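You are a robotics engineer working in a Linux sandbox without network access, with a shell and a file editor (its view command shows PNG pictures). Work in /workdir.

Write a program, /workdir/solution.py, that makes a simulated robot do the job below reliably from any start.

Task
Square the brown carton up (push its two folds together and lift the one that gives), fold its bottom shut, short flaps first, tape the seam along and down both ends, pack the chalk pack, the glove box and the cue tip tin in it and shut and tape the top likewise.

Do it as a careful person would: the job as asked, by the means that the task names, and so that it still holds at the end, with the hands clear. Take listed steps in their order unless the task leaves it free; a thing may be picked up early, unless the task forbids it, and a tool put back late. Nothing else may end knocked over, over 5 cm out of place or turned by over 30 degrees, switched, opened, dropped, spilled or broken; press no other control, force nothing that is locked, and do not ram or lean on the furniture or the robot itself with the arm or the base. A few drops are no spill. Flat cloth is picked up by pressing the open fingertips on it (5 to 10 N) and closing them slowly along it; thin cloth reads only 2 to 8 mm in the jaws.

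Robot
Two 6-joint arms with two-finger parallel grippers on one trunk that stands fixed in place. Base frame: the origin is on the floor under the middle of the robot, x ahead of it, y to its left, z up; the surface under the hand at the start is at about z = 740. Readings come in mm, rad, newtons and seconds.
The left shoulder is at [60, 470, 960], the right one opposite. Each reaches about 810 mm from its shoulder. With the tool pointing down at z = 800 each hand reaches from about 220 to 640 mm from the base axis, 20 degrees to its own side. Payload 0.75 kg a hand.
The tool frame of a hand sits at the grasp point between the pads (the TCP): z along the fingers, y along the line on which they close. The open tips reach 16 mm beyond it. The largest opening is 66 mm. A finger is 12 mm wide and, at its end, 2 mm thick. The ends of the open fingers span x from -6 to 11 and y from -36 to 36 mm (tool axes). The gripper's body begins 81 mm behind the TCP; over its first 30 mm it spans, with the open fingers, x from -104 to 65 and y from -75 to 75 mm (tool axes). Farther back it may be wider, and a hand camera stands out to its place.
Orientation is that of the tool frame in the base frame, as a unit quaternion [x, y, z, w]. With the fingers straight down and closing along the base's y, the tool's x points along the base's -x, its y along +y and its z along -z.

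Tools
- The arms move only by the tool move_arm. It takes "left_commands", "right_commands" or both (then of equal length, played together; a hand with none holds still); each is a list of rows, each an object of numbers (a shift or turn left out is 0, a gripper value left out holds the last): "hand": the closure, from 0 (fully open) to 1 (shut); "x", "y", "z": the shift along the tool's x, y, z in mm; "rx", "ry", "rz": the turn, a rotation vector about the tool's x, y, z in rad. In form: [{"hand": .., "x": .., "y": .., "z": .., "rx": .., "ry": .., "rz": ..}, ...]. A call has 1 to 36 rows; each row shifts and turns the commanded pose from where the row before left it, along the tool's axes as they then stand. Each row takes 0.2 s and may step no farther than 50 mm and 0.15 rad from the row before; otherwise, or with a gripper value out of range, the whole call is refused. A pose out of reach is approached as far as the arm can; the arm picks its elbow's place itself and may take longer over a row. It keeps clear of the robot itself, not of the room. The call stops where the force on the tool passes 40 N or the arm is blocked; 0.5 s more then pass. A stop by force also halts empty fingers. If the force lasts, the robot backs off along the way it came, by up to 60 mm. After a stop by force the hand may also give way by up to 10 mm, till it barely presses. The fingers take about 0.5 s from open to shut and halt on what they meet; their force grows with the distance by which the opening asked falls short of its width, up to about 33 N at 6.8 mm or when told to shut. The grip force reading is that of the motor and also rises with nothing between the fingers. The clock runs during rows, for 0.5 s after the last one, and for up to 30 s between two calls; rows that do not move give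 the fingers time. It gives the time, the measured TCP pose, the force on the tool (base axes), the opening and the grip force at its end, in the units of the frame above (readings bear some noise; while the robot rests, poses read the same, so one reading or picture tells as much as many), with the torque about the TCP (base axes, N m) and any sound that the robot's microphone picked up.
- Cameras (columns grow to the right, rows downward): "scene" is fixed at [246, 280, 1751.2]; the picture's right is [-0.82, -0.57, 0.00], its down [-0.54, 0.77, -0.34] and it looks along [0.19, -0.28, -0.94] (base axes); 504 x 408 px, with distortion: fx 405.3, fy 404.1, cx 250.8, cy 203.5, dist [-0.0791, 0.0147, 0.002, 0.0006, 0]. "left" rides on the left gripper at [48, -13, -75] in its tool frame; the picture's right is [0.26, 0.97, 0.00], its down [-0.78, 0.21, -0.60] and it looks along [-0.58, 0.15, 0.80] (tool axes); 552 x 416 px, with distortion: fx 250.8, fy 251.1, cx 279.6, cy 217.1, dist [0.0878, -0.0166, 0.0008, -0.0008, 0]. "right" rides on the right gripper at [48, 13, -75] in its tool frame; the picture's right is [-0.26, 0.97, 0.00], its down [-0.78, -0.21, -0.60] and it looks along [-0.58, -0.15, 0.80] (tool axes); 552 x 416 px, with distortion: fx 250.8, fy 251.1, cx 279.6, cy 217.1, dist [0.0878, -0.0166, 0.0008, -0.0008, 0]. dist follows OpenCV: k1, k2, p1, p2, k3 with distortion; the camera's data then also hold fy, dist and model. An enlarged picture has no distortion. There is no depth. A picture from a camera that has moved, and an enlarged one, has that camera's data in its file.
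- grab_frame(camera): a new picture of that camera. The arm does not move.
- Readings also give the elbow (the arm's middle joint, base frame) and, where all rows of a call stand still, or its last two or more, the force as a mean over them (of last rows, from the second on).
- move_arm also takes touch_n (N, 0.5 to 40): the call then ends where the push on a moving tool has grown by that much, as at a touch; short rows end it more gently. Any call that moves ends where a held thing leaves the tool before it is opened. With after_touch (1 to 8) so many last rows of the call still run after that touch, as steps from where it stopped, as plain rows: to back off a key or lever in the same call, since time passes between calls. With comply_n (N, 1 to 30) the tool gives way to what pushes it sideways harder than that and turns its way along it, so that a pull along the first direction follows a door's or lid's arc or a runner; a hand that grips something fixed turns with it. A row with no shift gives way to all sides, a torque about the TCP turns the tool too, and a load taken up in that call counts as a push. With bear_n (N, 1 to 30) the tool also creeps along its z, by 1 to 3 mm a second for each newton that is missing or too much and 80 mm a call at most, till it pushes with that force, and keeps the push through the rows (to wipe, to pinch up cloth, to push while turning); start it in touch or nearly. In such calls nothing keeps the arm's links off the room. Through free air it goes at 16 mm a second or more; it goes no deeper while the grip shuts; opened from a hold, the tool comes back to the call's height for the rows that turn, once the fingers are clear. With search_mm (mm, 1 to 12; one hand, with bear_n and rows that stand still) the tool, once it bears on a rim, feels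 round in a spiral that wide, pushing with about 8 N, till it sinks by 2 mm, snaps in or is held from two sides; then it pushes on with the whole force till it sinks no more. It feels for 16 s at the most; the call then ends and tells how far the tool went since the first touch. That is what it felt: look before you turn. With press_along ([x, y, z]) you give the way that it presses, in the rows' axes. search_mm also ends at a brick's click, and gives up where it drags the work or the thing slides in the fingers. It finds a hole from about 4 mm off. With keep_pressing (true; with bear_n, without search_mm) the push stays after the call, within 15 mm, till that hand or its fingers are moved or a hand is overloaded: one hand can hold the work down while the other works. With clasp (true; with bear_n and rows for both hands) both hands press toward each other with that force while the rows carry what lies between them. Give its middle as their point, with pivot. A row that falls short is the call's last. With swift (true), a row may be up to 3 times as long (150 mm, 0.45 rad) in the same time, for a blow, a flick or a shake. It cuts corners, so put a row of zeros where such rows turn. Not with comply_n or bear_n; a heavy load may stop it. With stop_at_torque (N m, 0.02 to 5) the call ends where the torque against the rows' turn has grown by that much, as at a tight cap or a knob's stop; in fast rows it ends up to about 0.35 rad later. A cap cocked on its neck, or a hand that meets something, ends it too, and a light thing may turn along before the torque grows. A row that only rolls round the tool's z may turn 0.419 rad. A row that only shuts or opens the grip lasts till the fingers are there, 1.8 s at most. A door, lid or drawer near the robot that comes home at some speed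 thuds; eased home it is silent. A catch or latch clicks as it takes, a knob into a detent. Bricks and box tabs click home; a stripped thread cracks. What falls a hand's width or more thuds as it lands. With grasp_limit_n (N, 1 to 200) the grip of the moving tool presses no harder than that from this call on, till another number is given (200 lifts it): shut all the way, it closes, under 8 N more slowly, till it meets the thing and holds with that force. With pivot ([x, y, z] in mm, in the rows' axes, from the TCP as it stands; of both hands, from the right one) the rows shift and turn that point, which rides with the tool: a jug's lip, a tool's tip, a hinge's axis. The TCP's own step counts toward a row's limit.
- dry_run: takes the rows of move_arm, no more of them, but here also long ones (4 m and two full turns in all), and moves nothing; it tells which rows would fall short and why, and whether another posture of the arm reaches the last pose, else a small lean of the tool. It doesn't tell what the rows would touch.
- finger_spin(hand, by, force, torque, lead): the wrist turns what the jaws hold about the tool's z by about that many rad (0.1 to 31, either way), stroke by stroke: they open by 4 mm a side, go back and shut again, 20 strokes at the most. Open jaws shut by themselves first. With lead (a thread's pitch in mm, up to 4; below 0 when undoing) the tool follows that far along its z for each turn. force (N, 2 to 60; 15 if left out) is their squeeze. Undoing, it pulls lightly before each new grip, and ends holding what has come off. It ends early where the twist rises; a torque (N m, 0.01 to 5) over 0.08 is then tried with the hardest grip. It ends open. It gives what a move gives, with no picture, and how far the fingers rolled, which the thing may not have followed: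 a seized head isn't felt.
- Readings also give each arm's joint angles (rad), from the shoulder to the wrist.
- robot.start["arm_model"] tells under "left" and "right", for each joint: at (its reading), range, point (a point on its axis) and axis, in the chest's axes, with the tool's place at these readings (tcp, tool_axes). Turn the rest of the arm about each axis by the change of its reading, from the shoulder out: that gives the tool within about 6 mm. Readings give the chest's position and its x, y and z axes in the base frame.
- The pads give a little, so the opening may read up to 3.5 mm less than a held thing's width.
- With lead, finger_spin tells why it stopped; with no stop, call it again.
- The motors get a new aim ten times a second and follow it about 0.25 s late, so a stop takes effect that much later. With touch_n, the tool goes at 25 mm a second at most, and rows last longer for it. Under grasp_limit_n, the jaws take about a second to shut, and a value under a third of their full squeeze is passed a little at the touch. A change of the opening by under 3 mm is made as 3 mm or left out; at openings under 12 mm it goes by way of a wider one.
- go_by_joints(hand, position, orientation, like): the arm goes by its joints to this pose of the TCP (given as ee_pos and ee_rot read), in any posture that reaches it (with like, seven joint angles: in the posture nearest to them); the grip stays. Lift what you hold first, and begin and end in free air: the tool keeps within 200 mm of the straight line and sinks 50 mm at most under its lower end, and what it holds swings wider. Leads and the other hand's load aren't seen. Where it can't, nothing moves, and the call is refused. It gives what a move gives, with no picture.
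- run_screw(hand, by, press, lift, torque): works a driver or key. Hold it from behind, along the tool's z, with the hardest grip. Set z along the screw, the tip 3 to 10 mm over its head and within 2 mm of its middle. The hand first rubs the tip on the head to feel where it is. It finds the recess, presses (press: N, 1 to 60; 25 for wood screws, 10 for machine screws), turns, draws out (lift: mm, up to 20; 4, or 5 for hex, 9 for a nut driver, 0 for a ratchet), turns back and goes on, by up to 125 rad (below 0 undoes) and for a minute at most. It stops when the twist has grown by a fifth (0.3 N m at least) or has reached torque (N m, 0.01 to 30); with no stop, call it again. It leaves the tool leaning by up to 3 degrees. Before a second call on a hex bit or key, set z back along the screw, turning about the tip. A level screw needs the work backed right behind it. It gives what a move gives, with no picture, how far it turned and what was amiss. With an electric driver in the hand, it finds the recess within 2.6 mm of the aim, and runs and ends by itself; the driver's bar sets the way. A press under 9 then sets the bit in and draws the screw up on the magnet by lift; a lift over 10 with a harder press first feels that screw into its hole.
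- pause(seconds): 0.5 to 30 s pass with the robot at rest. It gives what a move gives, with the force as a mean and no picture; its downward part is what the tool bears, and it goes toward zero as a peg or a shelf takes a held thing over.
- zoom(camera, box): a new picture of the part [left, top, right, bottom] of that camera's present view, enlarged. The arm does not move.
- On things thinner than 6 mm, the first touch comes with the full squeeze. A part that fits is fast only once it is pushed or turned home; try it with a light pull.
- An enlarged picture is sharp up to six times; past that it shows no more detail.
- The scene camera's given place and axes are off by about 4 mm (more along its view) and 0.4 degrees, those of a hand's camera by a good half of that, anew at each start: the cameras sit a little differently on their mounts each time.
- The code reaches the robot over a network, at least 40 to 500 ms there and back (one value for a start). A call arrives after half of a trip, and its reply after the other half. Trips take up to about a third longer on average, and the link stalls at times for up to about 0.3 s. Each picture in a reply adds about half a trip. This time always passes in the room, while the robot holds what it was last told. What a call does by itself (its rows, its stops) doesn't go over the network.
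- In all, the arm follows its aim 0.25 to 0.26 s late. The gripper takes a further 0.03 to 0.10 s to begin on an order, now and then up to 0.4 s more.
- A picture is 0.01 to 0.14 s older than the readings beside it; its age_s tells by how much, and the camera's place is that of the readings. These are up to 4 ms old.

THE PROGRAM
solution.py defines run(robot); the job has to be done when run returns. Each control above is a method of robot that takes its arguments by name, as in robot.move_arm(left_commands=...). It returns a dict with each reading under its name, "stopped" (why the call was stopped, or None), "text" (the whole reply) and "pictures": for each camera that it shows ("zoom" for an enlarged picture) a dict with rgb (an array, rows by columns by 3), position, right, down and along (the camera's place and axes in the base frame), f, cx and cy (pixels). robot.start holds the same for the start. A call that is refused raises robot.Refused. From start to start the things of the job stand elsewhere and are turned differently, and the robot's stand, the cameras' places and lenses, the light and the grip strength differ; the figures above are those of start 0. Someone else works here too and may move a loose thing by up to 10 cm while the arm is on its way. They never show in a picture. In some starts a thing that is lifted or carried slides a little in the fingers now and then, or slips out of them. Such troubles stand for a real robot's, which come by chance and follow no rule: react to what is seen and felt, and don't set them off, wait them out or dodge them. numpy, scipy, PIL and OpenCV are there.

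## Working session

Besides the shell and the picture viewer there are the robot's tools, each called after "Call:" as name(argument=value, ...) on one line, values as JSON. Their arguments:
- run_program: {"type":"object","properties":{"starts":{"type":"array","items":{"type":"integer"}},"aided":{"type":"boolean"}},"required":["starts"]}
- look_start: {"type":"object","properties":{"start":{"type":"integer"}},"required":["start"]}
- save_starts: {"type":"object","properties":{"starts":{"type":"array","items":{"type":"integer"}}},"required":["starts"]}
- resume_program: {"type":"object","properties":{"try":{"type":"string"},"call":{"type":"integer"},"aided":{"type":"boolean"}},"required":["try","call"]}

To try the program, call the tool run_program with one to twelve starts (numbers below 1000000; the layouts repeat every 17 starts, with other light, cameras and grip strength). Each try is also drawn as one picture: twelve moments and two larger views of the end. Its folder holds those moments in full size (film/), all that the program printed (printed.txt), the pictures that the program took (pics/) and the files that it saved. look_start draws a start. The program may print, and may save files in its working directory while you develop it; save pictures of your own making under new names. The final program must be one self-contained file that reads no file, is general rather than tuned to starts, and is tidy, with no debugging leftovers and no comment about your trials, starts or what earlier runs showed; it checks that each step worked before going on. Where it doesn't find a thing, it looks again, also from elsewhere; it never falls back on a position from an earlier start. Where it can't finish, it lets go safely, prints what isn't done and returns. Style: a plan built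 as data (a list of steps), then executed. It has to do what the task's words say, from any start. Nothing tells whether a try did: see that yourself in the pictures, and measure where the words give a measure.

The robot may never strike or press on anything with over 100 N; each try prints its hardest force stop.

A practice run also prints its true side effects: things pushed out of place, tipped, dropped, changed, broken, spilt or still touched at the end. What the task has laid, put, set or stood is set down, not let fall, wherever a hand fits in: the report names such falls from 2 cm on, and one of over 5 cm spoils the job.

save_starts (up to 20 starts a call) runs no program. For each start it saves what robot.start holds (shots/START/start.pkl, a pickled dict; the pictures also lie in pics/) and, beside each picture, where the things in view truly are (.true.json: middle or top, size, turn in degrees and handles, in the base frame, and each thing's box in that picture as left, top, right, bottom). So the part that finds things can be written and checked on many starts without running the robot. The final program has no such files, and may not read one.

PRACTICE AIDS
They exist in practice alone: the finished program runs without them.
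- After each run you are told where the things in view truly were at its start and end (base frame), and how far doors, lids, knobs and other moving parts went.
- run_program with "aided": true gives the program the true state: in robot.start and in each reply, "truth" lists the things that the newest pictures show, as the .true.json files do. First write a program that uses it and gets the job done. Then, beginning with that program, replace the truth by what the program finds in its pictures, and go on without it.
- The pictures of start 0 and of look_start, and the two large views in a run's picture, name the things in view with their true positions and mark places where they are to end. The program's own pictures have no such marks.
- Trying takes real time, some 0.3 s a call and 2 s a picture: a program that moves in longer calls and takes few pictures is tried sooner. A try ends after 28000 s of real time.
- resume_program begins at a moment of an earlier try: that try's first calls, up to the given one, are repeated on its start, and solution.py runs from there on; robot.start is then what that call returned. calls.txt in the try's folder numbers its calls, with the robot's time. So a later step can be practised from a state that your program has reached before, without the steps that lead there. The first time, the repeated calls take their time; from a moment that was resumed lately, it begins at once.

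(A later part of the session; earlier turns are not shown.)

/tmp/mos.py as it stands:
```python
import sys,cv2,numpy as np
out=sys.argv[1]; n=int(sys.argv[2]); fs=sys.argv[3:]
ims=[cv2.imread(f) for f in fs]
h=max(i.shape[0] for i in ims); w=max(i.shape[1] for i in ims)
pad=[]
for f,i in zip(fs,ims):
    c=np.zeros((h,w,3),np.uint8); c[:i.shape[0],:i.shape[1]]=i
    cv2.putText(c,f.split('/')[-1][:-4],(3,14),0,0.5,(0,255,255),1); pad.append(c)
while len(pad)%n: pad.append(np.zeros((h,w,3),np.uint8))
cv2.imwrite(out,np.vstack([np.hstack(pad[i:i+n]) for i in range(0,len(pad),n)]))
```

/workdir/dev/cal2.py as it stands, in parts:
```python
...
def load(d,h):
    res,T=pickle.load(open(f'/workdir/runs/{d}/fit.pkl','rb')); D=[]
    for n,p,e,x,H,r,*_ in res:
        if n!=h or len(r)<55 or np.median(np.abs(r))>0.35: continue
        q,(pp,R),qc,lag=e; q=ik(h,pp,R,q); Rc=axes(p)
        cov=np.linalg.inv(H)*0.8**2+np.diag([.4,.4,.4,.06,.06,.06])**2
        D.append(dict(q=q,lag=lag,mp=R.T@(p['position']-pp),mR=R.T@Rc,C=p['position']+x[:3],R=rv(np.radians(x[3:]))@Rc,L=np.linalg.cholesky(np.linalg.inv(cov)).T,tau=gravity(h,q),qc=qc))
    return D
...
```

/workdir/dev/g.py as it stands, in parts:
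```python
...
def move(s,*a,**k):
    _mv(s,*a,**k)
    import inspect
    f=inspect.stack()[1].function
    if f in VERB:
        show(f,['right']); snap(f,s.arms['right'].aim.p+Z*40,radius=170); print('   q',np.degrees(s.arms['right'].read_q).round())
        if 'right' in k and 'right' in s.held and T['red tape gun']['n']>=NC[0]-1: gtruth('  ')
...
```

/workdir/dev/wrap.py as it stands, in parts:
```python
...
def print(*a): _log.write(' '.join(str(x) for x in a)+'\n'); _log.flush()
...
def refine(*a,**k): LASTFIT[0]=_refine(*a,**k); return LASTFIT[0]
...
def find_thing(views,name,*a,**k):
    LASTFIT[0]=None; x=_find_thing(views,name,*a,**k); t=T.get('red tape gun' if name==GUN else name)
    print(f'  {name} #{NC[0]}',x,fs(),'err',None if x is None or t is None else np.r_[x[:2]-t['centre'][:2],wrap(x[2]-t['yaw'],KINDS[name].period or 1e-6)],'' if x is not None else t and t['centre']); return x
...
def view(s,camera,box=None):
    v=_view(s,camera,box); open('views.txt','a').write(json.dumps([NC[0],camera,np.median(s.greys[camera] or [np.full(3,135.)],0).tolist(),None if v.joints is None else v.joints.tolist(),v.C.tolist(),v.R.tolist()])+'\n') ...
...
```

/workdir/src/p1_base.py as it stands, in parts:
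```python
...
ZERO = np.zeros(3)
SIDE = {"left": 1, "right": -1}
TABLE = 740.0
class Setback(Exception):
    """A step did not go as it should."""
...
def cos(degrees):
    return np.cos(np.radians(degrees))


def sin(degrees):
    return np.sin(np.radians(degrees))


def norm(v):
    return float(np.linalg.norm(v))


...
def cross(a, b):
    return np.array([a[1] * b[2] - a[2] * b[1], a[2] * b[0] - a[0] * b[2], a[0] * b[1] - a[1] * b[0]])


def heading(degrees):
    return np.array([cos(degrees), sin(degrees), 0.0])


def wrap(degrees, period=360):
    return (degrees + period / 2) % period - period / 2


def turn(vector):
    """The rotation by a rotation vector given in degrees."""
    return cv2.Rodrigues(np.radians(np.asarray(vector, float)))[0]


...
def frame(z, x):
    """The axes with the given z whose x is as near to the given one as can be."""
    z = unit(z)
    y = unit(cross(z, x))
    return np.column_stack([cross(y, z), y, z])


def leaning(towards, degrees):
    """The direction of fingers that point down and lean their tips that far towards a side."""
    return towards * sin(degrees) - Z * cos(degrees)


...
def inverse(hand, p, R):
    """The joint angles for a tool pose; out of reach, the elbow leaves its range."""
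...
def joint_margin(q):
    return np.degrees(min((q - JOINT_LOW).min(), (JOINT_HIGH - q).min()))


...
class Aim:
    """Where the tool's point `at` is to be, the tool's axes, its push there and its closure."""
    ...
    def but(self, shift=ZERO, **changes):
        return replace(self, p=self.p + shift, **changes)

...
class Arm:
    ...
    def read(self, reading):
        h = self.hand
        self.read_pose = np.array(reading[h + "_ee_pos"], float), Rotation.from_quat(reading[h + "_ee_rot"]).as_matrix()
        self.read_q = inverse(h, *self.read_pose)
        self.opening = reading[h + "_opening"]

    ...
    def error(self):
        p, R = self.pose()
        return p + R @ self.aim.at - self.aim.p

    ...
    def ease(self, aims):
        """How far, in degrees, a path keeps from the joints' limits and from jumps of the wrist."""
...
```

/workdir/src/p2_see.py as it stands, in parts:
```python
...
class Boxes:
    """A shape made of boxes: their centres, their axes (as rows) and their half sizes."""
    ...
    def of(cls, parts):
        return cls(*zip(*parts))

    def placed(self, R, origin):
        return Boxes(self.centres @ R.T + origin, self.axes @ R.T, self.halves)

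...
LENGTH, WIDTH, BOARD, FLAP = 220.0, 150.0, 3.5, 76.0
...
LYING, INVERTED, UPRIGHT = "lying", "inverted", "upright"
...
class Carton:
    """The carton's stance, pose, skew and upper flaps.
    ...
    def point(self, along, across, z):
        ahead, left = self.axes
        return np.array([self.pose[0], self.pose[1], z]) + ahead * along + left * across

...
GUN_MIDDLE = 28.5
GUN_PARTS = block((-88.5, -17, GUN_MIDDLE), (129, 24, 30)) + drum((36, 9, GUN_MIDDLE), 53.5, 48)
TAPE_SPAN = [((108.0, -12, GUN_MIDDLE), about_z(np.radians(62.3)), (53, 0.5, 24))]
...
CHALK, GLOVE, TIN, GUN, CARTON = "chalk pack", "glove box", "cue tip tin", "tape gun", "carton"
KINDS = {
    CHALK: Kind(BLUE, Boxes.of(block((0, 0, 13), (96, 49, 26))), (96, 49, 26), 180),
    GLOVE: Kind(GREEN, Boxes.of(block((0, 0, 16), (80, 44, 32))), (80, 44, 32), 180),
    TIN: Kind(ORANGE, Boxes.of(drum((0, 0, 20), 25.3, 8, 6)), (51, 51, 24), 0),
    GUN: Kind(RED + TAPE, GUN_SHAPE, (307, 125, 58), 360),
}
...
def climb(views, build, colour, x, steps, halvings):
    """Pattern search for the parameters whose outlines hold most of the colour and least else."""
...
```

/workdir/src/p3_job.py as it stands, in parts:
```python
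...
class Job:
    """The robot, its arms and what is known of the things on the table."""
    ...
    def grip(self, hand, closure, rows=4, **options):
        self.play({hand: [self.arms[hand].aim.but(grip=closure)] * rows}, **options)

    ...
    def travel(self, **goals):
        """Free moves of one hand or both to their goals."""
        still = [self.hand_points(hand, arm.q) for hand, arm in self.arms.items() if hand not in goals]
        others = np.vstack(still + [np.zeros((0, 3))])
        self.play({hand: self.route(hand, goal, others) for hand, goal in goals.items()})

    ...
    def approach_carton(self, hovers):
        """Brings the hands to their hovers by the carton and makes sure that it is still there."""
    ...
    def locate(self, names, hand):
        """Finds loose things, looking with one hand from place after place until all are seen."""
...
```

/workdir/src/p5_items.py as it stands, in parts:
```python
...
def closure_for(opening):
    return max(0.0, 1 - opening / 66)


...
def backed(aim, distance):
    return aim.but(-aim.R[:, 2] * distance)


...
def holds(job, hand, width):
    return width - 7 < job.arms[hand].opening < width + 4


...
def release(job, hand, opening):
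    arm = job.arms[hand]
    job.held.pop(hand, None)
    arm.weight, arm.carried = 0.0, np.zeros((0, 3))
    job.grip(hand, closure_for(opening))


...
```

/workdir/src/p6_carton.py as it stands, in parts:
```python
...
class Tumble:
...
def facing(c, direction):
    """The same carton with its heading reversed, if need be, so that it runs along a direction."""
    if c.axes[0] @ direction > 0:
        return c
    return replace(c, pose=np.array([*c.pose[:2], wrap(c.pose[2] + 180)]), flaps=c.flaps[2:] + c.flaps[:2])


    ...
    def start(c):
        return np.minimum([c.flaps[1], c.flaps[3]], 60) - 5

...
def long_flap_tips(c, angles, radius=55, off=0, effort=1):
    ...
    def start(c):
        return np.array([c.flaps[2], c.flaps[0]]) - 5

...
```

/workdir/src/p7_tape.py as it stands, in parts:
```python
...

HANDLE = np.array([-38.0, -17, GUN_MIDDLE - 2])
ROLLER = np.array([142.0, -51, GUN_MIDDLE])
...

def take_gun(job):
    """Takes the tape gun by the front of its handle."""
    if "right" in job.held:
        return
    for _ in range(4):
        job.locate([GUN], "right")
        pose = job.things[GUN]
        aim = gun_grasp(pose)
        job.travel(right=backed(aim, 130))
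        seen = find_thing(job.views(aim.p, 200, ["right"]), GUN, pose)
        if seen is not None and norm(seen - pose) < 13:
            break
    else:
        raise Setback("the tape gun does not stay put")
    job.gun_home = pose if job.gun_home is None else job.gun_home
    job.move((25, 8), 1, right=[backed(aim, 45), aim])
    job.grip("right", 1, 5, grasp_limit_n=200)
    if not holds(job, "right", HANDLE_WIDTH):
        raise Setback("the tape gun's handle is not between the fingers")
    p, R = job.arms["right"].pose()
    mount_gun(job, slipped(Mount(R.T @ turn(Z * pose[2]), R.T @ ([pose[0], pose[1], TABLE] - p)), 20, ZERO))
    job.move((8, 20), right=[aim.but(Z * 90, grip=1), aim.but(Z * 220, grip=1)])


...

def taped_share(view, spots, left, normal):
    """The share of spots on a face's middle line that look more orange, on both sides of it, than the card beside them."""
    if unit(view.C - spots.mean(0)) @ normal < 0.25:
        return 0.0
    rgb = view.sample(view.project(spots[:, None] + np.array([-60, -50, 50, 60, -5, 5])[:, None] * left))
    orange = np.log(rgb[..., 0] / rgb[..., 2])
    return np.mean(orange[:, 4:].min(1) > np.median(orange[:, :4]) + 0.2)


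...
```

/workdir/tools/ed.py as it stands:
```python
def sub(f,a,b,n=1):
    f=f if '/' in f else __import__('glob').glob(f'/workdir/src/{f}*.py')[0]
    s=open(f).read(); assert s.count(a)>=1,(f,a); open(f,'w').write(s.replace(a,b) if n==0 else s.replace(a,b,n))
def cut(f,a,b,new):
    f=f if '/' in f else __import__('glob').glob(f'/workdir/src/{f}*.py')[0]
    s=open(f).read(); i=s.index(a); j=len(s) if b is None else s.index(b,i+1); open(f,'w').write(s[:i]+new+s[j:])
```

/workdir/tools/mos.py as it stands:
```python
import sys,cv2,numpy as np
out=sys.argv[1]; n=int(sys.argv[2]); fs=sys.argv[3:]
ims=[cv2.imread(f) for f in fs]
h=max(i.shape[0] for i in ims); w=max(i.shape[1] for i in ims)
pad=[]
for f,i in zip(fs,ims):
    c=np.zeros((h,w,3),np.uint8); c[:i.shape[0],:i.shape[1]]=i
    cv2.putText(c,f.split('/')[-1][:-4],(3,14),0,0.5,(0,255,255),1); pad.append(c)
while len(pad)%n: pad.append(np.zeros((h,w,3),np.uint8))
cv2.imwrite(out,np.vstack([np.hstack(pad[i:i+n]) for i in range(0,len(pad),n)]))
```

```bash
cd /workdir && python3 tools/mos.py /tmp/a.png 3 runs/065*/pics/{527_right,532_right}.png $(ls runs/065*/pics/*zoom.png | tail -4 | head -1); sed -n 175,460p src/p2_see.py
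```

```text
Match = namedtuple("Match", "box place ray normal pixel")


class View:
    """A picture, undistorted and white-balanced, with the place of its camera."""

    def __init__(self, camera, picture, white, joints):
        self.camera, self.joints = camera, joints
        self.f, self.centre = picture["f"], np.array([picture["cx"], picture["cy"]])
        rgb = np.ascontiguousarray(picture["rgb"])
        if picture.get("dist") is not None:
            given, wanted = (np.array([[self.f, 0, self.centre[0]], [0, fy, self.centre[1]], [0, 0, 1]])
                             for fy in (picture.get("fy", self.f), self.f))
            rgb = cv2.undistort(rgb, given, np.array(picture["dist"], float), None, wanted)
        self.rgb = (cv2.GaussianBlur(rgb.astype(np.float32), (0, 0), 0.5) + 2) / np.float32(white)
        self.size = np.array(rgb.shape[1::-1])
        u, _, v = np.linalg.svd(np.column_stack([picture["right"], picture["down"], picture["along"]]))
        self.given = self.C, self.R = np.array(picture["position"], float), u @ v
        self.dusk = 0.38
        self.votes = {}

    def lit(self, rgb):
        """Pixels darker than `dusk` may be the robot, so they say nothing about what is behind."""
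        return ramp((rgb.mean(-1) - self.dusk) / 0.12)

    def corrected(self, trim):
        """The camera's true place, from six numbers for its mount and six for its arm's joints."""
        C, R = self.given
        if self.joints is None:
            return C + trim[:3], turn(trim[3:6]) @ R
        p0, R0 = forward(self.camera, self.joints)
        p1, R1 = forward(self.camera, self.joints + np.radians(trim[6:]))
        return p1 + R1 @ (R0.T @ (C - p0) + trim[:3]), R1 @ turn(trim[3:6]) @ R0.T @ R

    def pixels(self, rays):
        return np.clip(self.centre + self.f * rays[..., :2] / np.maximum(rays[..., 2:], 1e-3), -8000, 8000)

    def project(self, points):
        return self.pixels((points - self.C) @ self.R)

    def sample(self, pixels):
        return cv2.remap(self.rgb, pixels.astype(np.float32), None, cv2.INTER_LINEAR, borderValue=(0.01,) * 3)

    def vote(self, colour):
        """Per pixel: for the colour (1), against it (-1) or silent (0)."""
        if colour not in self.votes:
            own = cv2.morphologyEx(tint(self.rgb, colour), cv2.MORPH_CLOSE, np.ones((3, 3)))
            self.votes[colour] = own - (1 - own) * self.lit(self.rgb)
        return self.votes[colour]

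    def cover(self, corners, colour):
        """The votes within a shape's outline and the outline's area, both in square mm."""
        rays = (corners - self.C) @ self.R
        pixels = self.pixels(rays)
        low = np.clip(pixels.min((0, 1)), 0, self.size).astype(int)
        high = np.clip(pixels.max((0, 1)) + 2, 0, self.size).astype(int)
        if (high <= low).any():
            return np.zeros(2)
        mask = np.zeros((high - low)[::-1], np.uint8)
        for box in np.round((pixels - low) * 8).astype(np.int32):
            cv2.fillConvexPoly(mask, cv2.convexHull(box), 1, shift=3)
        area = cv2.countNonZero(mask) * (max(rays[..., 2].mean(), 50) / self.f) ** 2
        return area * np.array([cv2.mean(self.vote(colour)[low[1]:high[1], low[0]:high[0]], mask)[0], 1])

    def blobs(self, colour, height, least):
        """Where patches of a colour would lie if they were at that height."""
        _, _, stats, middles = cv2.connectedComponentsWithStats((self.vote(colour) > 0.5).astype(np.uint8))
        for area, middle in zip(stats[1:, 4], middles[1:]):
            ray = self.R @ np.append((middle - self.centre) / self.f, 1)
            depth = (height - self.C[2]) / min(ray[2], -1e-3)
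            if area > 12 and area * (depth / self.f) ** 2 > least:
                yield self.C + ray * depth

    def contrast(self, points, directions):
        """How plainly, from 0 to 1, the picture shows an edge of the given direction at each point."""
        pixels = self.project(points)
        along = self.project(points + directions) - pixels
        along /= np.linalg.norm(along, axis=1)[:, None] + 1e-9
        across = along[:, ::-1] * [-1, 1]
        rows = [np.log(0.06 + self.sample(pixels[:, None] + along[:, None] * s + across[:, None] * np.arange(-3, 4)[:, None]))
                for s in (-3, 0, 3)]
        steps = np.array([row[:, 2:] - row[:, :-2] for row in rows])
        steady = np.linalg.norm(steps.mean(0), axis=2) - 1.5 * np.linalg.norm(steps.std(0), axis=2)
        return ramp(steady.max(1) / 0.1)

    def match(self, shape, marks, colour, reach, camera):
        """Finds the picture's colour edges within so many pixels of the shape's outline."""
        (box, axis, place), (C, R) = marks, camera
        ray = shape.points(box, place) - C
        ray /= np.linalg.norm(ray, axis=1)[:, None]
        normal = np.cross(ray, shape.axes[box, axis])
        slant, pixels = np.linalg.norm(normal, axis=1), self.pixels(ray @ R)
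        k = np.nonzero((slant > 0.3) & (pixels > 4).all(1) & (pixels < self.size - 5).all(1))[0]
        ray, normal = ray[k], normal[k] / slant[k, None]
        ahead, behind = (shape.hit_by(C, ray + s / self.f * normal) for s in (0.15, -0.15))
        normal[ahead] *= -1
        k, ray, normal = (v[ahead != behind] for v in (k, ray, normal))
        bold = shape.hit_by(C, ray - 4 / self.f * normal) & ~shape.hit_by(C, ray + 5 / self.f * normal)
        k, ray, normal = k[bold], ray[bold] @ R, normal[bold] @ R
        pixel = ray[:, 2] ** 1.5 / self.f
        if not len(k):
            return Match(box[k], place[k], ray, normal, pixel)
        t = np.arange(-reach - 4, reach + 4.1, 0.5)
        rgb = self.sample(self.pixels(ray[:, None] + normal[:, None] * (t * pixel[:, None])[..., None]))
        own = tint(rgb, colour)
        inside, outside = (np.cumsum(np.pad(v, ((0, 0), (1, 0))), 1) for v in (own, (1 - own) * self.lit(rgb)))
        j = np.arange(8, len(t) - 8)
        clear = (inside[:, j - 1] - inside[:, j - 8]) * (outside[:, j + 9] - outside[:, j + 2]) / 49
        best = (clear * (1 - 0.25 * (t[j] / reach) ** 2)).argmax(1)
        rows = np.arange(len(k))
        across = (rgb - rgb.mean(2, keepdims=True))[rows[:, None], j[best][:, None] + np.arange(-7, 8)]
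        fall = np.einsum("nij,nj->ni", across[:, :-1] - across[:, 1:], across[:, :4].mean(1) - across[:, -4:].mean(1))
        fall = np.maximum(fall, 0) ** 2 + 1e-12
        shift = t[j[best]] + fall @ np.arange(-3.25, 3.5, 0.5) / fall.sum(1)
        ray = ray + normal * (shift * pixel)[:, None]
        good = clear[rows, best] > 0.55
        return Match(box[k][good], place[k][good], ray[good], normal[good], pixel[good])


def misfit(camera, shape, match):
    """How many pixels the shape's outline lies outside the matched edges."""
    ray = (shape.points(match.box, match.place) - camera[0]) @ camera[1]
    return ((ray / np.linalg.norm(ray, axis=1)[:, None] - match.ray) * match.normal).sum(1) / match.pixel


def least_squares(residuals, x, prior, spread, scale, rounds):
    """Robust Gauss-Newton with a Gaussian prior; gives the estimate and its standard deviations."""
    stiffness = np.diag((2 * scale / np.asarray(spread, float)) ** 2)
    for _ in range(rounds):
        r = residuals(x)
        J = np.column_stack([(residuals(x + 1e-3 * e) - r) / 1e-3 for e in np.eye(len(x))])
        w = 1 / (1 + (r / scale) ** 2)
        H = J.T @ (J * w[:, None]) + stiffness
        x = x - np.linalg.solve(H, J.T @ (w * r) + stiffness @ (x - prior))
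    return x, 2 * scale * np.sqrt(np.diag(np.linalg.inv(H)))


def cover(views, shape, colour):
    corners = shape.corners()
    return sum(view.cover(corners, colour) for view in views)


def climb(views, build, colour, x, steps, halvings):
    """Pattern search for the parameters whose outlines hold most of the colour and least else."""
    x, steps = np.array(x, float), np.array(steps, float)
    best = cover(views, build(x), colour)[0]
    for _ in range(halvings):
        for _ in range(12):
            before = best
            for move in np.diag(steps)[steps > 0]:
                for trial in (x + move, x - move):
                    score = cover(views, build(trial), colour)[0]
                    if score > best + 1:
                        x, best = trial, score
                        break
            if best == before:
                break
        steps /= 2
    return x, best


Fit = namedtuple("Fit", "x doubt edges share matches")


def refine(views, build, colour, x, spread, reaches=(8, 4, 3), spacing=9, nudge=0.25):
    """Fits the parameters to the colour edges; counts the edges that agree and their share of those found.

    Each camera may turn a little as well, since none is placed exactly.
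    """
    n, build = len(x), lru_cache(2)(build)
    prior = x = np.concatenate([x, np.zeros(2 * len(views))])
    spread = np.concatenate([spread, np.full(2 * len(views), nudge)])
    marks = build(tuple(x[:n])).marks(spacing)

    def cameras(trial):
        return [(view.C, view.R @ turn([*angles, 0])) for view, angles in zip(views, trial[n:].reshape(-1, 2))]

    def residuals(trial):
        shape = build(tuple(trial[:n]))
        return np.concatenate([misfit(camera, shape, match) for camera, match in zip(cameras(trial), matches)])

    for reach in reaches:
        matches = [view.match(build(tuple(x[:n])), marks, colour, reach, camera) for view, camera in zip(views, cameras(x))]
        x, doubt = least_squares(residuals, x, prior, spread, reach / 5, 3)
    agree = np.abs(residuals(x)) < 1.5
    return Fit(x[:n], doubt[:n], int(agree.sum()), agree.sum() / max(1, len(agree)), matches)


def find_thing(views, name, guess=None):
    """The pose (x, y, yaw) of a loose thing on the table, or None."""
    kind = KINDS[name]

    def build(x):
        return on_table(kind.shape, x)

    seeds = []
    for view in views:
        for p in view.blobs(kind.colour, TABLE + 0.8 * kind.size[2], 0.15 * kind.size[1] ** 2):
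            if 200 < p[0] < 800 and abs(p[1]) < 750 and all(norm(p - s) > 30 for s in seeds):
                seeds.append(p)
    starts = [(p[0], p[1], yaw) for p in seeds for yaw in range(0, max(kind.period, 1), 60)]
    starts += [] if guess is None else [guess]
    if not starts:
        return None
    steps = np.array([kind.size[1] / 4, kind.size[1] / 4, 16 * bool(kind.period)])
    x, _ = max((climb(views, build, kind.colour, s, steps, 2) for s in starts), key=lambda r: r[1])
    x, _ = climb(views, build, kind.colour, x, steps / 4, 3)
    fit = refine(views, build, kind.colour, x, (10, 10, 10 if kind.period else 0.01), spacing=4)
    seen = max(view.cover(build(fit.x).corners(), kind.colour)[0] for view in views)
    if fit.edges < 15 or fit.share < 0.6 or fit.doubt.max() > 4 or seen < 0.3 * kind.size[1] ** 2:
        return None
    return np.array([fit.x[0], fit.x[1], wrap(fit.x[2], kind.period or 360)])


FLAP_ANGLES = np.arange(-60, 121, 3)
FLAP_RIM = np.array([(a, 1, 0) for a in np.linspace(-0.85, 0.85, 10)]
                    + [(a, b, 0) for a in (-1, 1) for b in np.linspace(-0.4, 0.8, 6)])


def flap_evidence(views, carton, i):
    """For each angle, how well the views show the free edges of an upper flap standing so."""
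    box, points, directions = 3 * i + 2, [], []
    for angle in FLAP_ANGLES:
        shape = replace(carton, flaps=(angle,) * 4).shape()
        axes = shape.axes[box][[0, 2, 1]]
        points.append(shape.centres[box] + FLAP_RIM * shape.halves[box][[0, 2, 1]] @ axes)
        directions.append(axes[(FLAP_RIM[:, 1] < 1).astype(int)])
    points, directions, rest = np.vstack(points), np.vstack(directions), carton.shape().without(box)
    votes = sum((view.contrast(points, directions) - 0.3) * ~rest.hit_by(view.C, points - view.C, 0.995) for view in views)
    return votes.reshape(len(FLAP_ANGLES), -1).sum(1)


def with_flaps_seen(views, carton):
    """The carton with each upper flap at the angle that the views support best."""
    for i in (0, 2, 1, 3) * 2:
        merit = flap_evidence(views, carton, i) - np.minimum(np.abs(FLAP_ANGLES - carton.flaps[i]) / 12, 3)
        carton = replace(carton, flaps=carton.flaps[:i] + (FLAP_ANGLES[merit.argmax()],) + carton.flaps[i + 1:])
    return carton


def find_carton(views, expected):
    """The carton near where and how it is expected, or None."""
    def build(x):
        return expected.given(x).shape()

    standing = expected.stance != LYING
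    skew = 0 if standing or expected.skew < 10 else 8
    x, _ = climb(views, build, CARD, expected.numbers(), (20, 20, 8, skew, 0, 0, 0, 0), 5)
    spread = (10, 10, 5, 3 if standing else 0.05 + skew) + (0.01 if expected.taped else 4,) * 4
    fit = refine(views, build, CARD, x, spread)
    if standing and not expected.taped:
        x = with_flaps_seen(views, expected.given(np.r_[fit.x[:4], x[4:]])).numbers()
        fit = refine(views, build, CARD, x, spread[:4] + (1.5,) * 4)
    if fit.edges < 50 or fit.share < 0.7 or fit.doubt[:3].max() > 4.5:
        return None
    return expected.given(fit.x)


def edges_of(view, shape):
    """Matches a shape in a view whose camera is only roughly placed; None if it does not fit well."""
    def build(x):
        return shape.placed(np.eye(3), np.array(x[:3]) - view.C).placed(turn(x[3:]), view.C)

    fit = refine([view], build, CARD, np.zeros(6), (20, 20, 20, 6, 6, 6), (30, 16, 8, 4, 3))
    return fit.matches[0] if fit.edges >= 50 and fit.share > 0.85 else None


def fit_trims(views, matches, carton):
    """Finds the cameras' mounts, the joints' offsets and the flat carton's pose that explain all edges."""
    arm = [2, 2, 3, 0.25, 0.25, 0.25, 3, 3, 3, 3, 3, 3]
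    spread = [50, 50, 10] + [5, 5, 7, 0.5, 0.5, 0.5] + arm + arm
    parts = {"scene": slice(3, 9), "left": slice(9, 21), "right": slice(21, 33)}
    x = prior = np.concatenate([carton.pose, np.zeros(30)])
    flat = replace(carton, pose=ZERO).shape().placed(np.eye(3), -Z * TABLE)

    def residuals(trial):
        shape = on_table(flat, trial)
        return np.concatenate([misfit(v.corrected(trial[parts[v.camera]]), shape, m) for v, m in zip(views, matches)])

    for scale, rounds in ((4, 3), (2, 1), (0.6, 3)):
        x, _ = least_squares(residuals, x, prior, spread, scale, rounds)
    return x[:3], {camera: x[part] for camera, part in parts.items()}, np.median(np.abs(residuals(x)))
```

View /tmp/a.png

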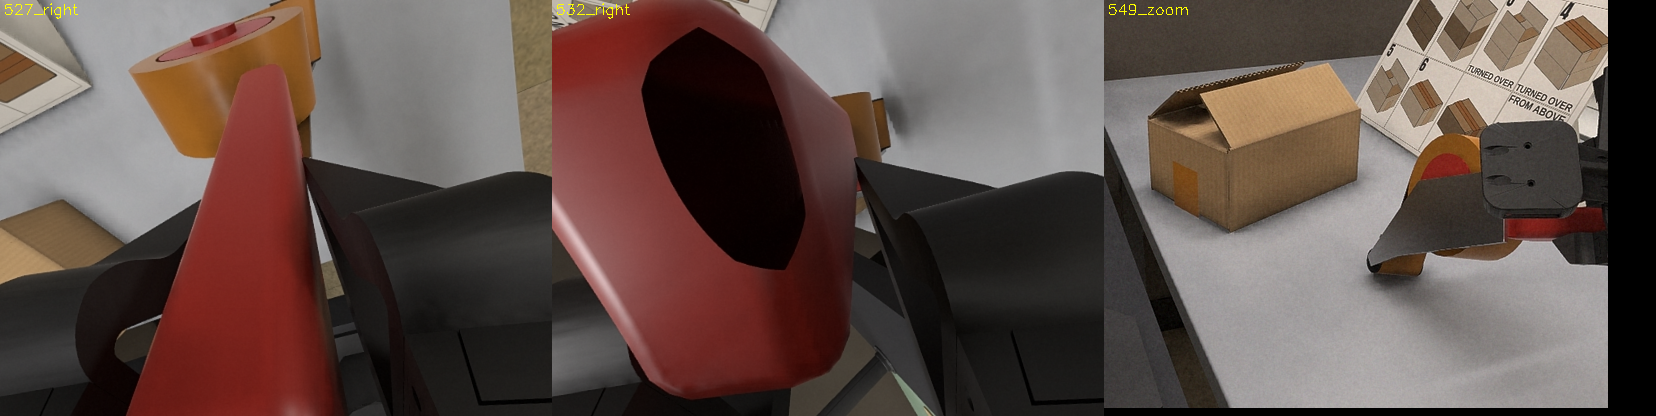

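```bash
cd /workdir && cp src/p7_tape.py dev/p7_old.py && sed -n 1,40p src/p5_items.py; cat dev/t21.py | head -30; cat tools/ed.py; cat runs/065*/pics/527_right.json; tail -n +1 runs/065*/views.txt | cut -c1-60
```

```text
# ---------------------------------------------------------------- loose things

ITEMS = (TIN, GLOVE, CHALK)
PACKING_POSE = np.array([400.0, -20, 0])
PACKING_TILT = 28
FLOOR = 2 * BOARD

Grasp = namedtuple("Grasp", "aim way tilt along")


def closure_for(opening):
    return max(0.0, 1 - opening / 66)


def body_of(name, pose):
    """A plain box round a loose thing."""
    size = KINDS[name].size
    return on_table(Boxes.of(drum((0, 0, 12), 25.5, 24, 4) if name == TIN else block((0, 0, size[2] / 2), size)), pose)


def grasp_on(name, pose, way, tilt, along):
    """A grasp across a thing, the fingertips leaning along it in the direction `way`, the camera below."""
    ahead, size = heading(way), KINDS[name].size
    p = np.array([pose[0], pose[1], TABLE + max(size[2] - 6, 23)]) + ahead * along
    return Grasp(Aim(p, frame(leaning(ahead, tilt), -ahead), grip=closure_for(size[1] + 16)), way, tilt, along)


def backed(aim, distance):
    return aim.but(-aim.R[:, 2] * distance)


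def neighbours(job, name):
    return [body_of(other, job.things[other]) for other in ITEMS if other != name and other not in job.packed]


def gap_to(shapes, name, pose):
    """How far a thing lying there would keep from the shapes."""
    corners = body_of(name, pose).corners().reshape(-1, 3)
exec(open('/workdir/dev/off.py').read())
class R: start=pickle.load(open('/workdir/shots/0/start.pkl','rb'))
for s in range(17):
    T={}
    for f in glob.glob(f'/workdir/shots/{s}/pics/*.true.json'):
        d=json.load(open(f)); d=d if isinstance(d,list) else d.get('things',d)
        for t in d: T[t['name']]=t
    job=Job(R); c=T.get('brown carton')
    job.carton=Carton(LYING,np.array([*c['centre'][:2],c['yaw']+90]) if c else np.array([420.,-60,0]),2.0)
    for n in ITEMS: job.things[n]=np.array([*T[n]['centre'][:2],T[n]['yaw']],float)
    out=f'{s}: '
    for n in ITEMS:
        p=job.things[n]
        if lies_ready(job,n,p): out+=f'{n[:3]} ready | '
        else:
            g=shifting_grasp(job,n,p,job.carton.shape()); out+=f'{n[:3]} '+('DRAG' if g is None else f'w{wrap(g.way):.0f} t{g.tilt} a{g.along:.0f}')+' | '
    print(out)
def sub(f,a,b,n=1):
    f=f if '/' in f else __import__('glob').glob(f'/workdir/src/{f}*.py')[0]
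    s=open(f).read(); assert s.count(a)>=1,(f,a); open(f,'w').write(s.replace(a,b) if n==0 else s.replace(a,b,n))
def cut(f,a,b,new):
    f=f if '/' in f else __import__('glob').glob(f'/workdir/src/{f}*.py')[0]
    s=open(f).read(); i=s.index(a); j=len(s) if b is None else s.index(b,i+1); open(f,'w').write(s[:i]+new+s[j:])
{"position": [488.1, -522.0, 1146.5], "right": [-0.4186, -0.9047, -0.0791], "down": [-0.8537, 0.3622, 0.3743], "along": [-0.3101, 0.2242, -0.9239], "f": 250.8, "cx": 279.6, "cy": 217.1, "fy": 251.1, "dist": [0.0878, -0.0166, 0.0008, -0.0008, 0], "model": "radial", "age_s": 0.074}[455, "scene", [171.0, 166.0, 165.0], null, [105.69047583097
[457, "scene", [171.0, 166.0, 165.0], null, [105.69047583097
[458, "right", [154.5, 153.0, 154.0], [0.021486323122009023,
[464, "scene", [171.0, 166.0, 165.0], null, [105.69047583097
[465, "right", [154.0, 153.0, 154.0], [-0.07646778681997361,
[469, "scene", [171.0, 166.0, 165.0], null, [105.69047583097
[470, "right", [153.5, 153.0, 153.0], [-0.4469718178372427, 
[472, "scene", [171.0, 166.0, 165.0], null, [105.69047583097
[474, "scene", [171.0, 166.0, 165.0], null, [105.69047583097
[476, "scene", [171.0, 166.0, 165.0], null, [105.69047583097
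[478, "scene", [171.0, 166.0, 165.0], null, [105.69047583097
[480, "scene", [171.0, 166.0, 165.0], null, [105.69047583097
[482, "scene", [171.0, 166.0, 165.0], null, [105.69047583097
[484, "scene", [171.0, 166.0, 165.0], null, [105.69047583097
[486, "scene", [171.0, 166.0, 165.0], null, [105.69047583097
[488, "scene", [171.0, 166.0, 165.0], null, [105.69047583097
[490, "scene", [171.0, 166.0, 165.0], null, [105.69047583097
[492, "scene", [171.0, 166.0, 165.0], null, [105.69047583097
```

```bash
cd /workdir && python3 - <<'EOF'
exec(open('tools/ed.py').read())
cut('p7','HANDLE = np','def taped_share','''HANDLE = np.array([-76.0, -17, GUN_MIDDLE])
ROLLER = np.array([142.0, -51, GUN_MIDDLE])
HANDLE_WIDTH = 24
PADS = np.array([0, 0, 12.0])


@dataclass
class Mount:
    """How the gun sits in the right hand's tool frame."""
    axes: np.ndarray
    origin: np.ndarray

    @property
    def droop(self):
        return np.degrees(np.arctan2(self.axes[2, 0], self.axes[0, 0]))

    def moved(self, droop=0.0, twist=0.0, slide=ZERO):
        """The gun turned between the pads, twisted against them about its roller's axis, and slid."""
        R = turn(-Y * droop) @ turn(self.axes[:, 2] * twist)
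        return Mount(R @ self.axes, PADS + R @ (self.origin + self.axes @ slide - PADS))


def mount_gun(job, mount):
    arm = job.arms["right"]
    job.held["right"], job.mount = GUN, mount
    arm.weight, arm.weight_at = 4.0, mount.origin + mount.axes @ [10, -5, GUN_MIDDLE]
    arm.carried = np.array([[154, -51, 4], [154, -51, 53], [36, 63, 4], [36, 63, 53], [90, 9, 4], [90, 9, 53]]) \\
        @ mount.axes.T + mount.origin


def holding_gun(job, roller, ahead, lean, twist=0, push=ZERO):
    """The aim that has the roller there, rolling against `ahead` with the handle leaning that way."""
    down, right, mount = leaning(ahead, lean), cross(ahead, Z), job.mount.moved(twist=twist)
    axes = np.column_stack([down, cross(right, down), right])
    return Aim(roller, axes @ mount.axes.T, push, 1, mount.origin + mount.axes @ ROLLER)


def hoisting(job, pose):
    """The aims that take the lying gun by its handle and stand it up on its roller till it hangs."""
    handle, length = turn(Z * pose[2]) @ HANDLE + [pose[0], pose[1], TABLE], ROLLER[0] - HANDLE[0] + 12

    def path(askew):
        ahead = heading(pose[2] + askew)
        return [Aim(handle + ahead * length * (1 - cos(rise)) * 0.85 + Z * (length * sin(rise) * 1.03 + lift),
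                    frame(leaning(ahead, 3 + rise / 7), ahead), grip=1, at=PADS)
                for rise, lift in ((0, 0), (15, 0), (30, 0), (45, 0), (58, 0), (70, 0), (70, 80))]

    def merit(askew):
        aims = path(askew)
        return min(job.arms["right"].ease([backed(aims[0], 130)] + aims), 4) - abs(askew) / 10

    return path(max(range(-14, 15, 2), key=merit))


def take_gun(job):
    """Takes the tape gun by its handle and lets it swing into line with the fingers."""
    if "right" in job.held:
        return
    for _ in range(4):
        job.locate([GUN], "right")
        pose = job.things[GUN]
        path = hoisting(job, pose)
        aim = path[0].but(grip=closure_for(55))
        job.travel(right=backed(aim, 130))
        seen = find_thing(job.views(aim.p, 200, ["right"]), GUN, pose)
        if seen is not None and norm(seen - pose) < 13:
            break
    else:
        raise Setback("the tape gun does not stay put")
    job.gun_home = pose if job.gun_home is None else job.gun_home
    job.move((25, 8), 2, right=[backed(aim, 45), aim])
    job.grip("right", 1, 5, grasp_limit_n=200)
    if not holds(job, "right", HANDLE_WIDTH):
        raise Setback("the tape gun's handle is not between the fingers")
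    axes = aim.R.T @ frame(Z, aim.R[:, 0])
    mount_gun(job, Mount(axes, PADS - axes @ HANDLE).moved(75))
    job.move(20, right=path[1:])


def measure_gun(job):
    """Looks along the gun with the hand's own camera to learn how it has settled in the grip."""
    if not holds(job, "right", HANDLE_WIDTH):
        raise Setback("the tape gun has slipped out of the hand")
    shape, colour = Boxes.of(GUN_PARTS + TAPE_SPAN), KINDS[GUN].colour
    views = [job.view("right")]
    p, R = job.arms["right"].pose()

    def build(x):
        mount = job.mount.moved(x[0], x[1], np.array(x[2:]))
        return shape.placed(R @ mount.axes, p + R @ mount.origin)

    x, _ = climb(views, build, colour, np.zeros(5), (6, 2, 0, 0, 0), 4)
    fit = refine(views, build, colour, x, (10, 2, 3, 1, 2), spacing=4)
    if fit.edges < 25 or fit.share < 0.3:
        raise Setback("the tape gun is not to be seen in the hand")
    mount_gun(job, job.mount.moved(fit.x[0], 0, fit.x[2:]))


def return_gun(job):
    """Lays the tape gun down where it was taken; it turns level in the grip once its roller meets the table."""
    if "right" not in job.held:
        return
    home = job.gun_home
    path = hoisting(job, home)[::-1]
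    job.travel(right=path[0])
    job.move(15, right=path[1:-1])
    job.arms["right"].weight = 0.0
    job.move(10, 2, right=path[-1])
    release(job, "right", 55)
    job.move((10, 25), right=[backed(path[-1].but(grip=None), distance) for distance in (40, 120)])
    job.locate([GUN], "right")
    if norm(job.things[GUN][:2] - home[:2]) > 30 or abs(wrap(job.things[GUN][2] - home[2])) > 20:
        raise Setback("the tape gun is not back in its place")
    job.gun_home = None


# ---------------------------------------------------------------- taping

# The roller's way: along the seam, over the shut flaps, the handle's lean, its twist in the grip, the push along and down.
# A firm push twists the handle by six degrees, till its tail lies against a finger.
DOWN_THE_FAR_END = ((150, 20, 25, 0, 0, 0), (146, -10, 16, 0, 0, 0), (140, -40, 9, 0, 0, 0))
STICKING_ON = ((126, -40, 15, 6, -6, 0),)
UP_THE_FAR_END = ((126, -20, 20, 6, -6, 0), (126, -4, 27, 6, -6, 0))
OVER_THE_FAR_EDGE = ((124, 5, 31, 6, -4, 2), (112, 12, 35, 6, -1, 6), (95, 12, 38, 6, -1, 11), (65, 12, 38, 6, -1, 11))
ALONG_THE_SEAM = ((-70, 12, 44, 6, -1, 11),)
ROUND_THE_NEAR_EDGE = ((-95, 12, 46, 6, -1, 11), (-104, 12, 47, 0, 0, 3), (-118, 11, 49, -1, 0, 2), (-130, 5, 52, -1, 0, 0),
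                       (-134, -8, 55, -1, 0, 0), (-126, -14, 52, -6, 6, 0))
DOWN_THE_NEAR_END = ((-126, -42, 52, -6, 6, 0),)
CUTTING = ((-126, -42, 40, -6, 6, 0), (-126, -42, 32, -6, 6, 0), (-126, -42, 25, -6, 6, 0))
CLEAR_OF_THE_END = ((-145, -42, 32, -1, 0, 0), (-155, -20, 34, -1, 0, 0), (-155, 50, 34, -1, 0, 0))
PULLING_OFF = ((-195, 50, 55, 0, 0, 0),)


def roller_aims(job, c, way, across=0):
    ahead = c.axes[0]
    return [holding_gun(job, c.point(along, across, c.crease + BOARD / 2 + height), ahead, lean, twist, ahead * forth - Z * down)
            for along, height, lean, twist, forth, down in way]


def straddle(c, height, down=0.0, forth=0.0):
    """The open left fingers, one on each long flap."""
    way = heading(c.pose[2] - 50)
    return Aim(c.point(-32, 0, c.crease + BOARD / 2 + height), frame(leaning(way, 45), way), c.axes[0] * forth - Z * down, 0,
               np.array([-5, 0, 16.0]))


def steadier(c, height, down=0.0, forth=0.0):
    """The shut left fingers, on the seam behind the gun."""
    way = heading(c.pose[2] - 85)
    return Aim(c.point(50, 0, c.crease + BOARD / 2 + height), frame(leaning(way, 45), -way), c.axes[0] * forth - Z * down, 1,
               np.array([5, 0, 16.0]))


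def roll(job, c, way, holder=None, step=6):
    """Runs the roller along a way while the left hand holds the carton against it."""
    aims = roller_aims(job, c, way)
    left = {"left": [holder(c, 0, 19, -0.5 * aim.push @ c.axes[0]) for aim in aims]} if holder else {}
    job.move(step, right=aims, **left)


def lay_tape(job):
    """Shuts the long flaps with the left hand and runs the gun up the far end, along the seam and down the near end."""
    job.carton = facing(job.carton, X)
    c = job.approach_carton(lambda c: {"left": straddle(c, 85), "right": roller_aims(job, c, DOWN_THE_FAR_END, -200)[0]})
    measure_gun(job)
    ahead, left = c.axes
    job.move((15, 7), left=[straddle(c, 50), straddle(c, 20, 9), straddle(c, 0, 18)])
    if job.arms["left"].error()[2] > 8:
        raise Setback("the long flaps do not shut")
    roll(job, c, DOWN_THE_FAR_END, straddle, (25, 15, 10))
    job.sounds = ""
    roll(job, c, STICKING_ON + UP_THE_FAR_END + OVER_THE_FAR_EDGE, straddle)
    job.carton = replace(c, flaps=(90, 90, 90, 90), taped=True)
    job.move((8, 10, 20, 30), left=[straddle(c, 0), straddle(c, 18), straddle(c, 50).but(left * 90),
                                    steadier(c, 90).but(left * 110 - ahead * 30)])
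    roll(job, c, ALONG_THE_SEAM, step=8)
    job.move((30, 20, 6), left=[steadier(c, 70).but(left * 70), steadier(c, 15), steadier(c, 0), steadier(c, 0, 19)])
    roll(job, c, ROUND_THE_NEAR_EDGE, steadier)
    job.sounds = ""
    roll(job, c, DOWN_THE_NEAR_END + CUTTING, steadier)
    roll(job, c, CLEAR_OF_THE_END, steadier, (6, 12, 20))
    job.move((8, 25), left=[steadier(c, 0), steadier(c, 90).but(left * 60)])
    if "snap" not in job.sounds:
        job.move(15, right=roller_aims(job, c, PULLING_OFF))


''')
sub('p7','    take_gun(job)\n    measure_gun(job)\n','    take_gun(job)\n')
EOF
cat > dev/t40.py <<'EOF'
exec(''.join(open(f).read() for f in sorted(__import__('glob').glob('/workdir/src/p*.py'))))
np.set_printoptions(precision=0,suppress=True,linewidth=200)
import itertools,pickle
class R0: start=pickle.load(open('/workdir/shots/0/start.pkl','rb'))
def mk(droop):
    j=Job(R0); axes=np.diag([1.,-1,-1]); j.mount=Mount(axes,PADS-axes@HANDLE).moved(droop); return j
WAY=DOWN_THE_FAR_END+STICKING_ON+UP_THE_FAR_END+OVER_THE_FAR_EDGE+ALONG_THE_SEAM+ROUND_THE_NEAR_EDGE+DOWN_THE_NEAR_END+CUTTING+CLEAR_OF_THE_END
def rng(hand,aims):
    q=np.degrees([inverse(hand,a.tcp,a.R) for a in aims]); return q.min(0),q.max(0),min(joint_margin(np.radians(x)) for x in q)
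def lefts(c): return [straddle(c,85),straddle(c,0),straddle(c,50).but(c.axes[1]*90),steadier(c,70).but(c.axes[1]*70),steadier(c,15),steadier(c,0)]
def lf(c): return [long_flap_tips(c,a,60,o) for a,o in ((-35,50),(-5,50),(-35,0),(0,0),(50,0),(92,0))]
if __name__=='__main__':
  j=mk(80)
  for pose in ((423,-438,-12),(434,-463,5),(483,-450,1),(450,-455,19),(449,-411,-9),(548,-497,-10),(582,-480,0),(582,-470,12),(423,-470,0),(423,-411,20),(423,-510,-20)):
    a=hoisting(j,np.array(pose,float)); print(pose,round(np.degrees(np.arctan2(a[0].R[1,0],a[0].R[0,0]))-pose[2]),round(j.arms['right'].ease([backed(a[0],130)]+a),1),*rng('right',a)[:2])
  for D in ((68,88),(76,94)):
    J=[mk(d) for d in D]
    for st in (INVERTED,UPRIGHT):
      R=[]
      for pose in itertools.product((320,340,360,380),(-140,-120,-100,-80),(-10,0,10,20)):
        c=Carton(st,np.array(pose,float))
        r=rng('right',[a for j in J for a in roller_aims(j,c,WAY)]); l=rng('left',lefts(c)); f=min(rng(h,[x[h] for x in lf(c)])[2] for h in SIDE)
        R.append((min(r[2],l[2],f),pose,round(r[2]),round(l[2]),round(f),r[0],r[1]))
      for x in sorted(R,key=lambda x:-x[0])[:4]: print(D,st,*x[1:])
EOF
python3 dev/t40.py
```

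```text
(423, -438, -12) 0 9.4 [   2.   -5.   85.   -3.   27. -166.] [   7.   13.  137.   -2.   81. -159.]
(434, -463, 5) 4 4.7 [ -4.  -3.  82.   1.  29. 166.] [ -1.  14. 134.   2.  81. 170.]
(483, -450, 1) -12 4.1 [  -2.    6.   68.   -2.   33. -171.] [   1.   20.  124.   -1.   85. -167.]
(450, -455, 19) 0 14.0 [ -5.   2.  76.   2.  31. 153.] [  0.  17. 129.   5.  83. 161.]
(449, -411, -9) 0 10.1 [   6.    0.   78.   -4.   30. -165.] [  11.   16.  131.   -2.   83. -158.]
(548, -497, -10) -6 4.4 [  -6.   16.   42.   -2.   41. -171.] [  -4.   31.  108.   -1.   95. -167.]
(582, -480, 0) 2 -0.2 [ -4.  23.  11.   0.  45. 174.] [ -3.  48.  99.   1. 108. 176.]
(582, -470, 12) -10 -0.1 [ -4.  24.  11.   0.  46. 173.] [ -3.  48.  98.   1. 108. 175.]
(423, -470, 0) 8 4.0 [ -4.  -5.  85.   1.  27. 167.] [ -1.  13. 137.   2.  81. 171.]
(423, -411, 20) 0 8.3 [  3.  -3.  83.   2.  28. 161.] [  7.  14. 134.   3.  81. 167.]
(423, -510, -20) 0 6.1 [  -9.   -5.   85.   -3.   27. -169.] [  -5.   13.  137.   -2.   81. -164.]
(68, 88) inverted (320, -140, -10) 8 9 25 [ 33. -12.  39. -58.  65. -48.] [121.  29. 103.  10. 118.  38.]
(68, 88) inverted (320, -120, -10) 6 7 25 [ 36.  -8.  29. -58.  65. -46.] [120.  35.  99.   9. 120.  37.]
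(68, 88) inverted (320, -140, 0) 6 25 25 [ 34. -20.  28. -59.  60. -57.] [128.  35. 118.  13. 111.  39.]
(68, 88) inverted (340, -140, -10) 4 4 28 [ 32. -11.  26. -59.  63. -49.] [119.  36. 105.  11. 116.  38.]
(68, 88) upright (320, -140, 0) 26 15 21 [ 34. -18.  56. -60.  46. -60.] [128.  27. 126.  14. 100.  52.]
(68, 88) upright (340, -140, 0) 27 14 23 [ 33. -18.  49. -62.  45. -61.] [125.  32. 128.  14.  98.  51.]
(68, 88) upright (360, -140, 0) 18 13 23 [ 32. -19.  40. -64.  44. -62.] [122.  37. 130.  15.  96.  51.]
(68, 88) upright (320, -120, 0) 27 13 20 [ 36. -14.  50. -61.  47. -58.] [126.  31. 123.  13.  99.  50.]
(76, 94) inverted (320, -140, -10) 1 9 25 [ 36.  -7.  24. -54.  75. -45.] [120.  37.  96.   3. 125.  36.]
(76, 94) inverted (320, -140, 0) -11 25 25 [ 37. -15.  11. -55.  69. -53.] [126.  44. 112.   6. 120.  37.]
(76, 94) inverted (320, -140, 10) -11 27 13 [ 39. -25.  11. -56.  65. -61.] [133.  45. 126.   8. 119.  36.]
(76, 94) inverted (320, -140, 20) -11 15 3 [ 40. -36.  11. -57.  62. -68.] [142.  45. 138.  10. 117.  33.]
(76, 94) upright (320, -140, 0) 21 15 21 [ 37. -13.  49. -55.  56. -55.] [126.  31. 120.   6. 105.  48.]
(76, 94) upright (340, -140, 0) 19 14 23 [ 36. -13.  41. -57.  55. -56.] [123.  36. 122.   6. 103.  48.]
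(76, 94) upright (320, -120, 0) 19 13 20 [ 39.  -9.  41. -56.  57. -52.] [124.  36. 116.   5. 105.  47.]
(76, 94) upright (340, -140, 10) 12 21 12 [ 37. -25.  34. -59.  50. -64.] [130.  40. 137.   8. 101.  48.]
```

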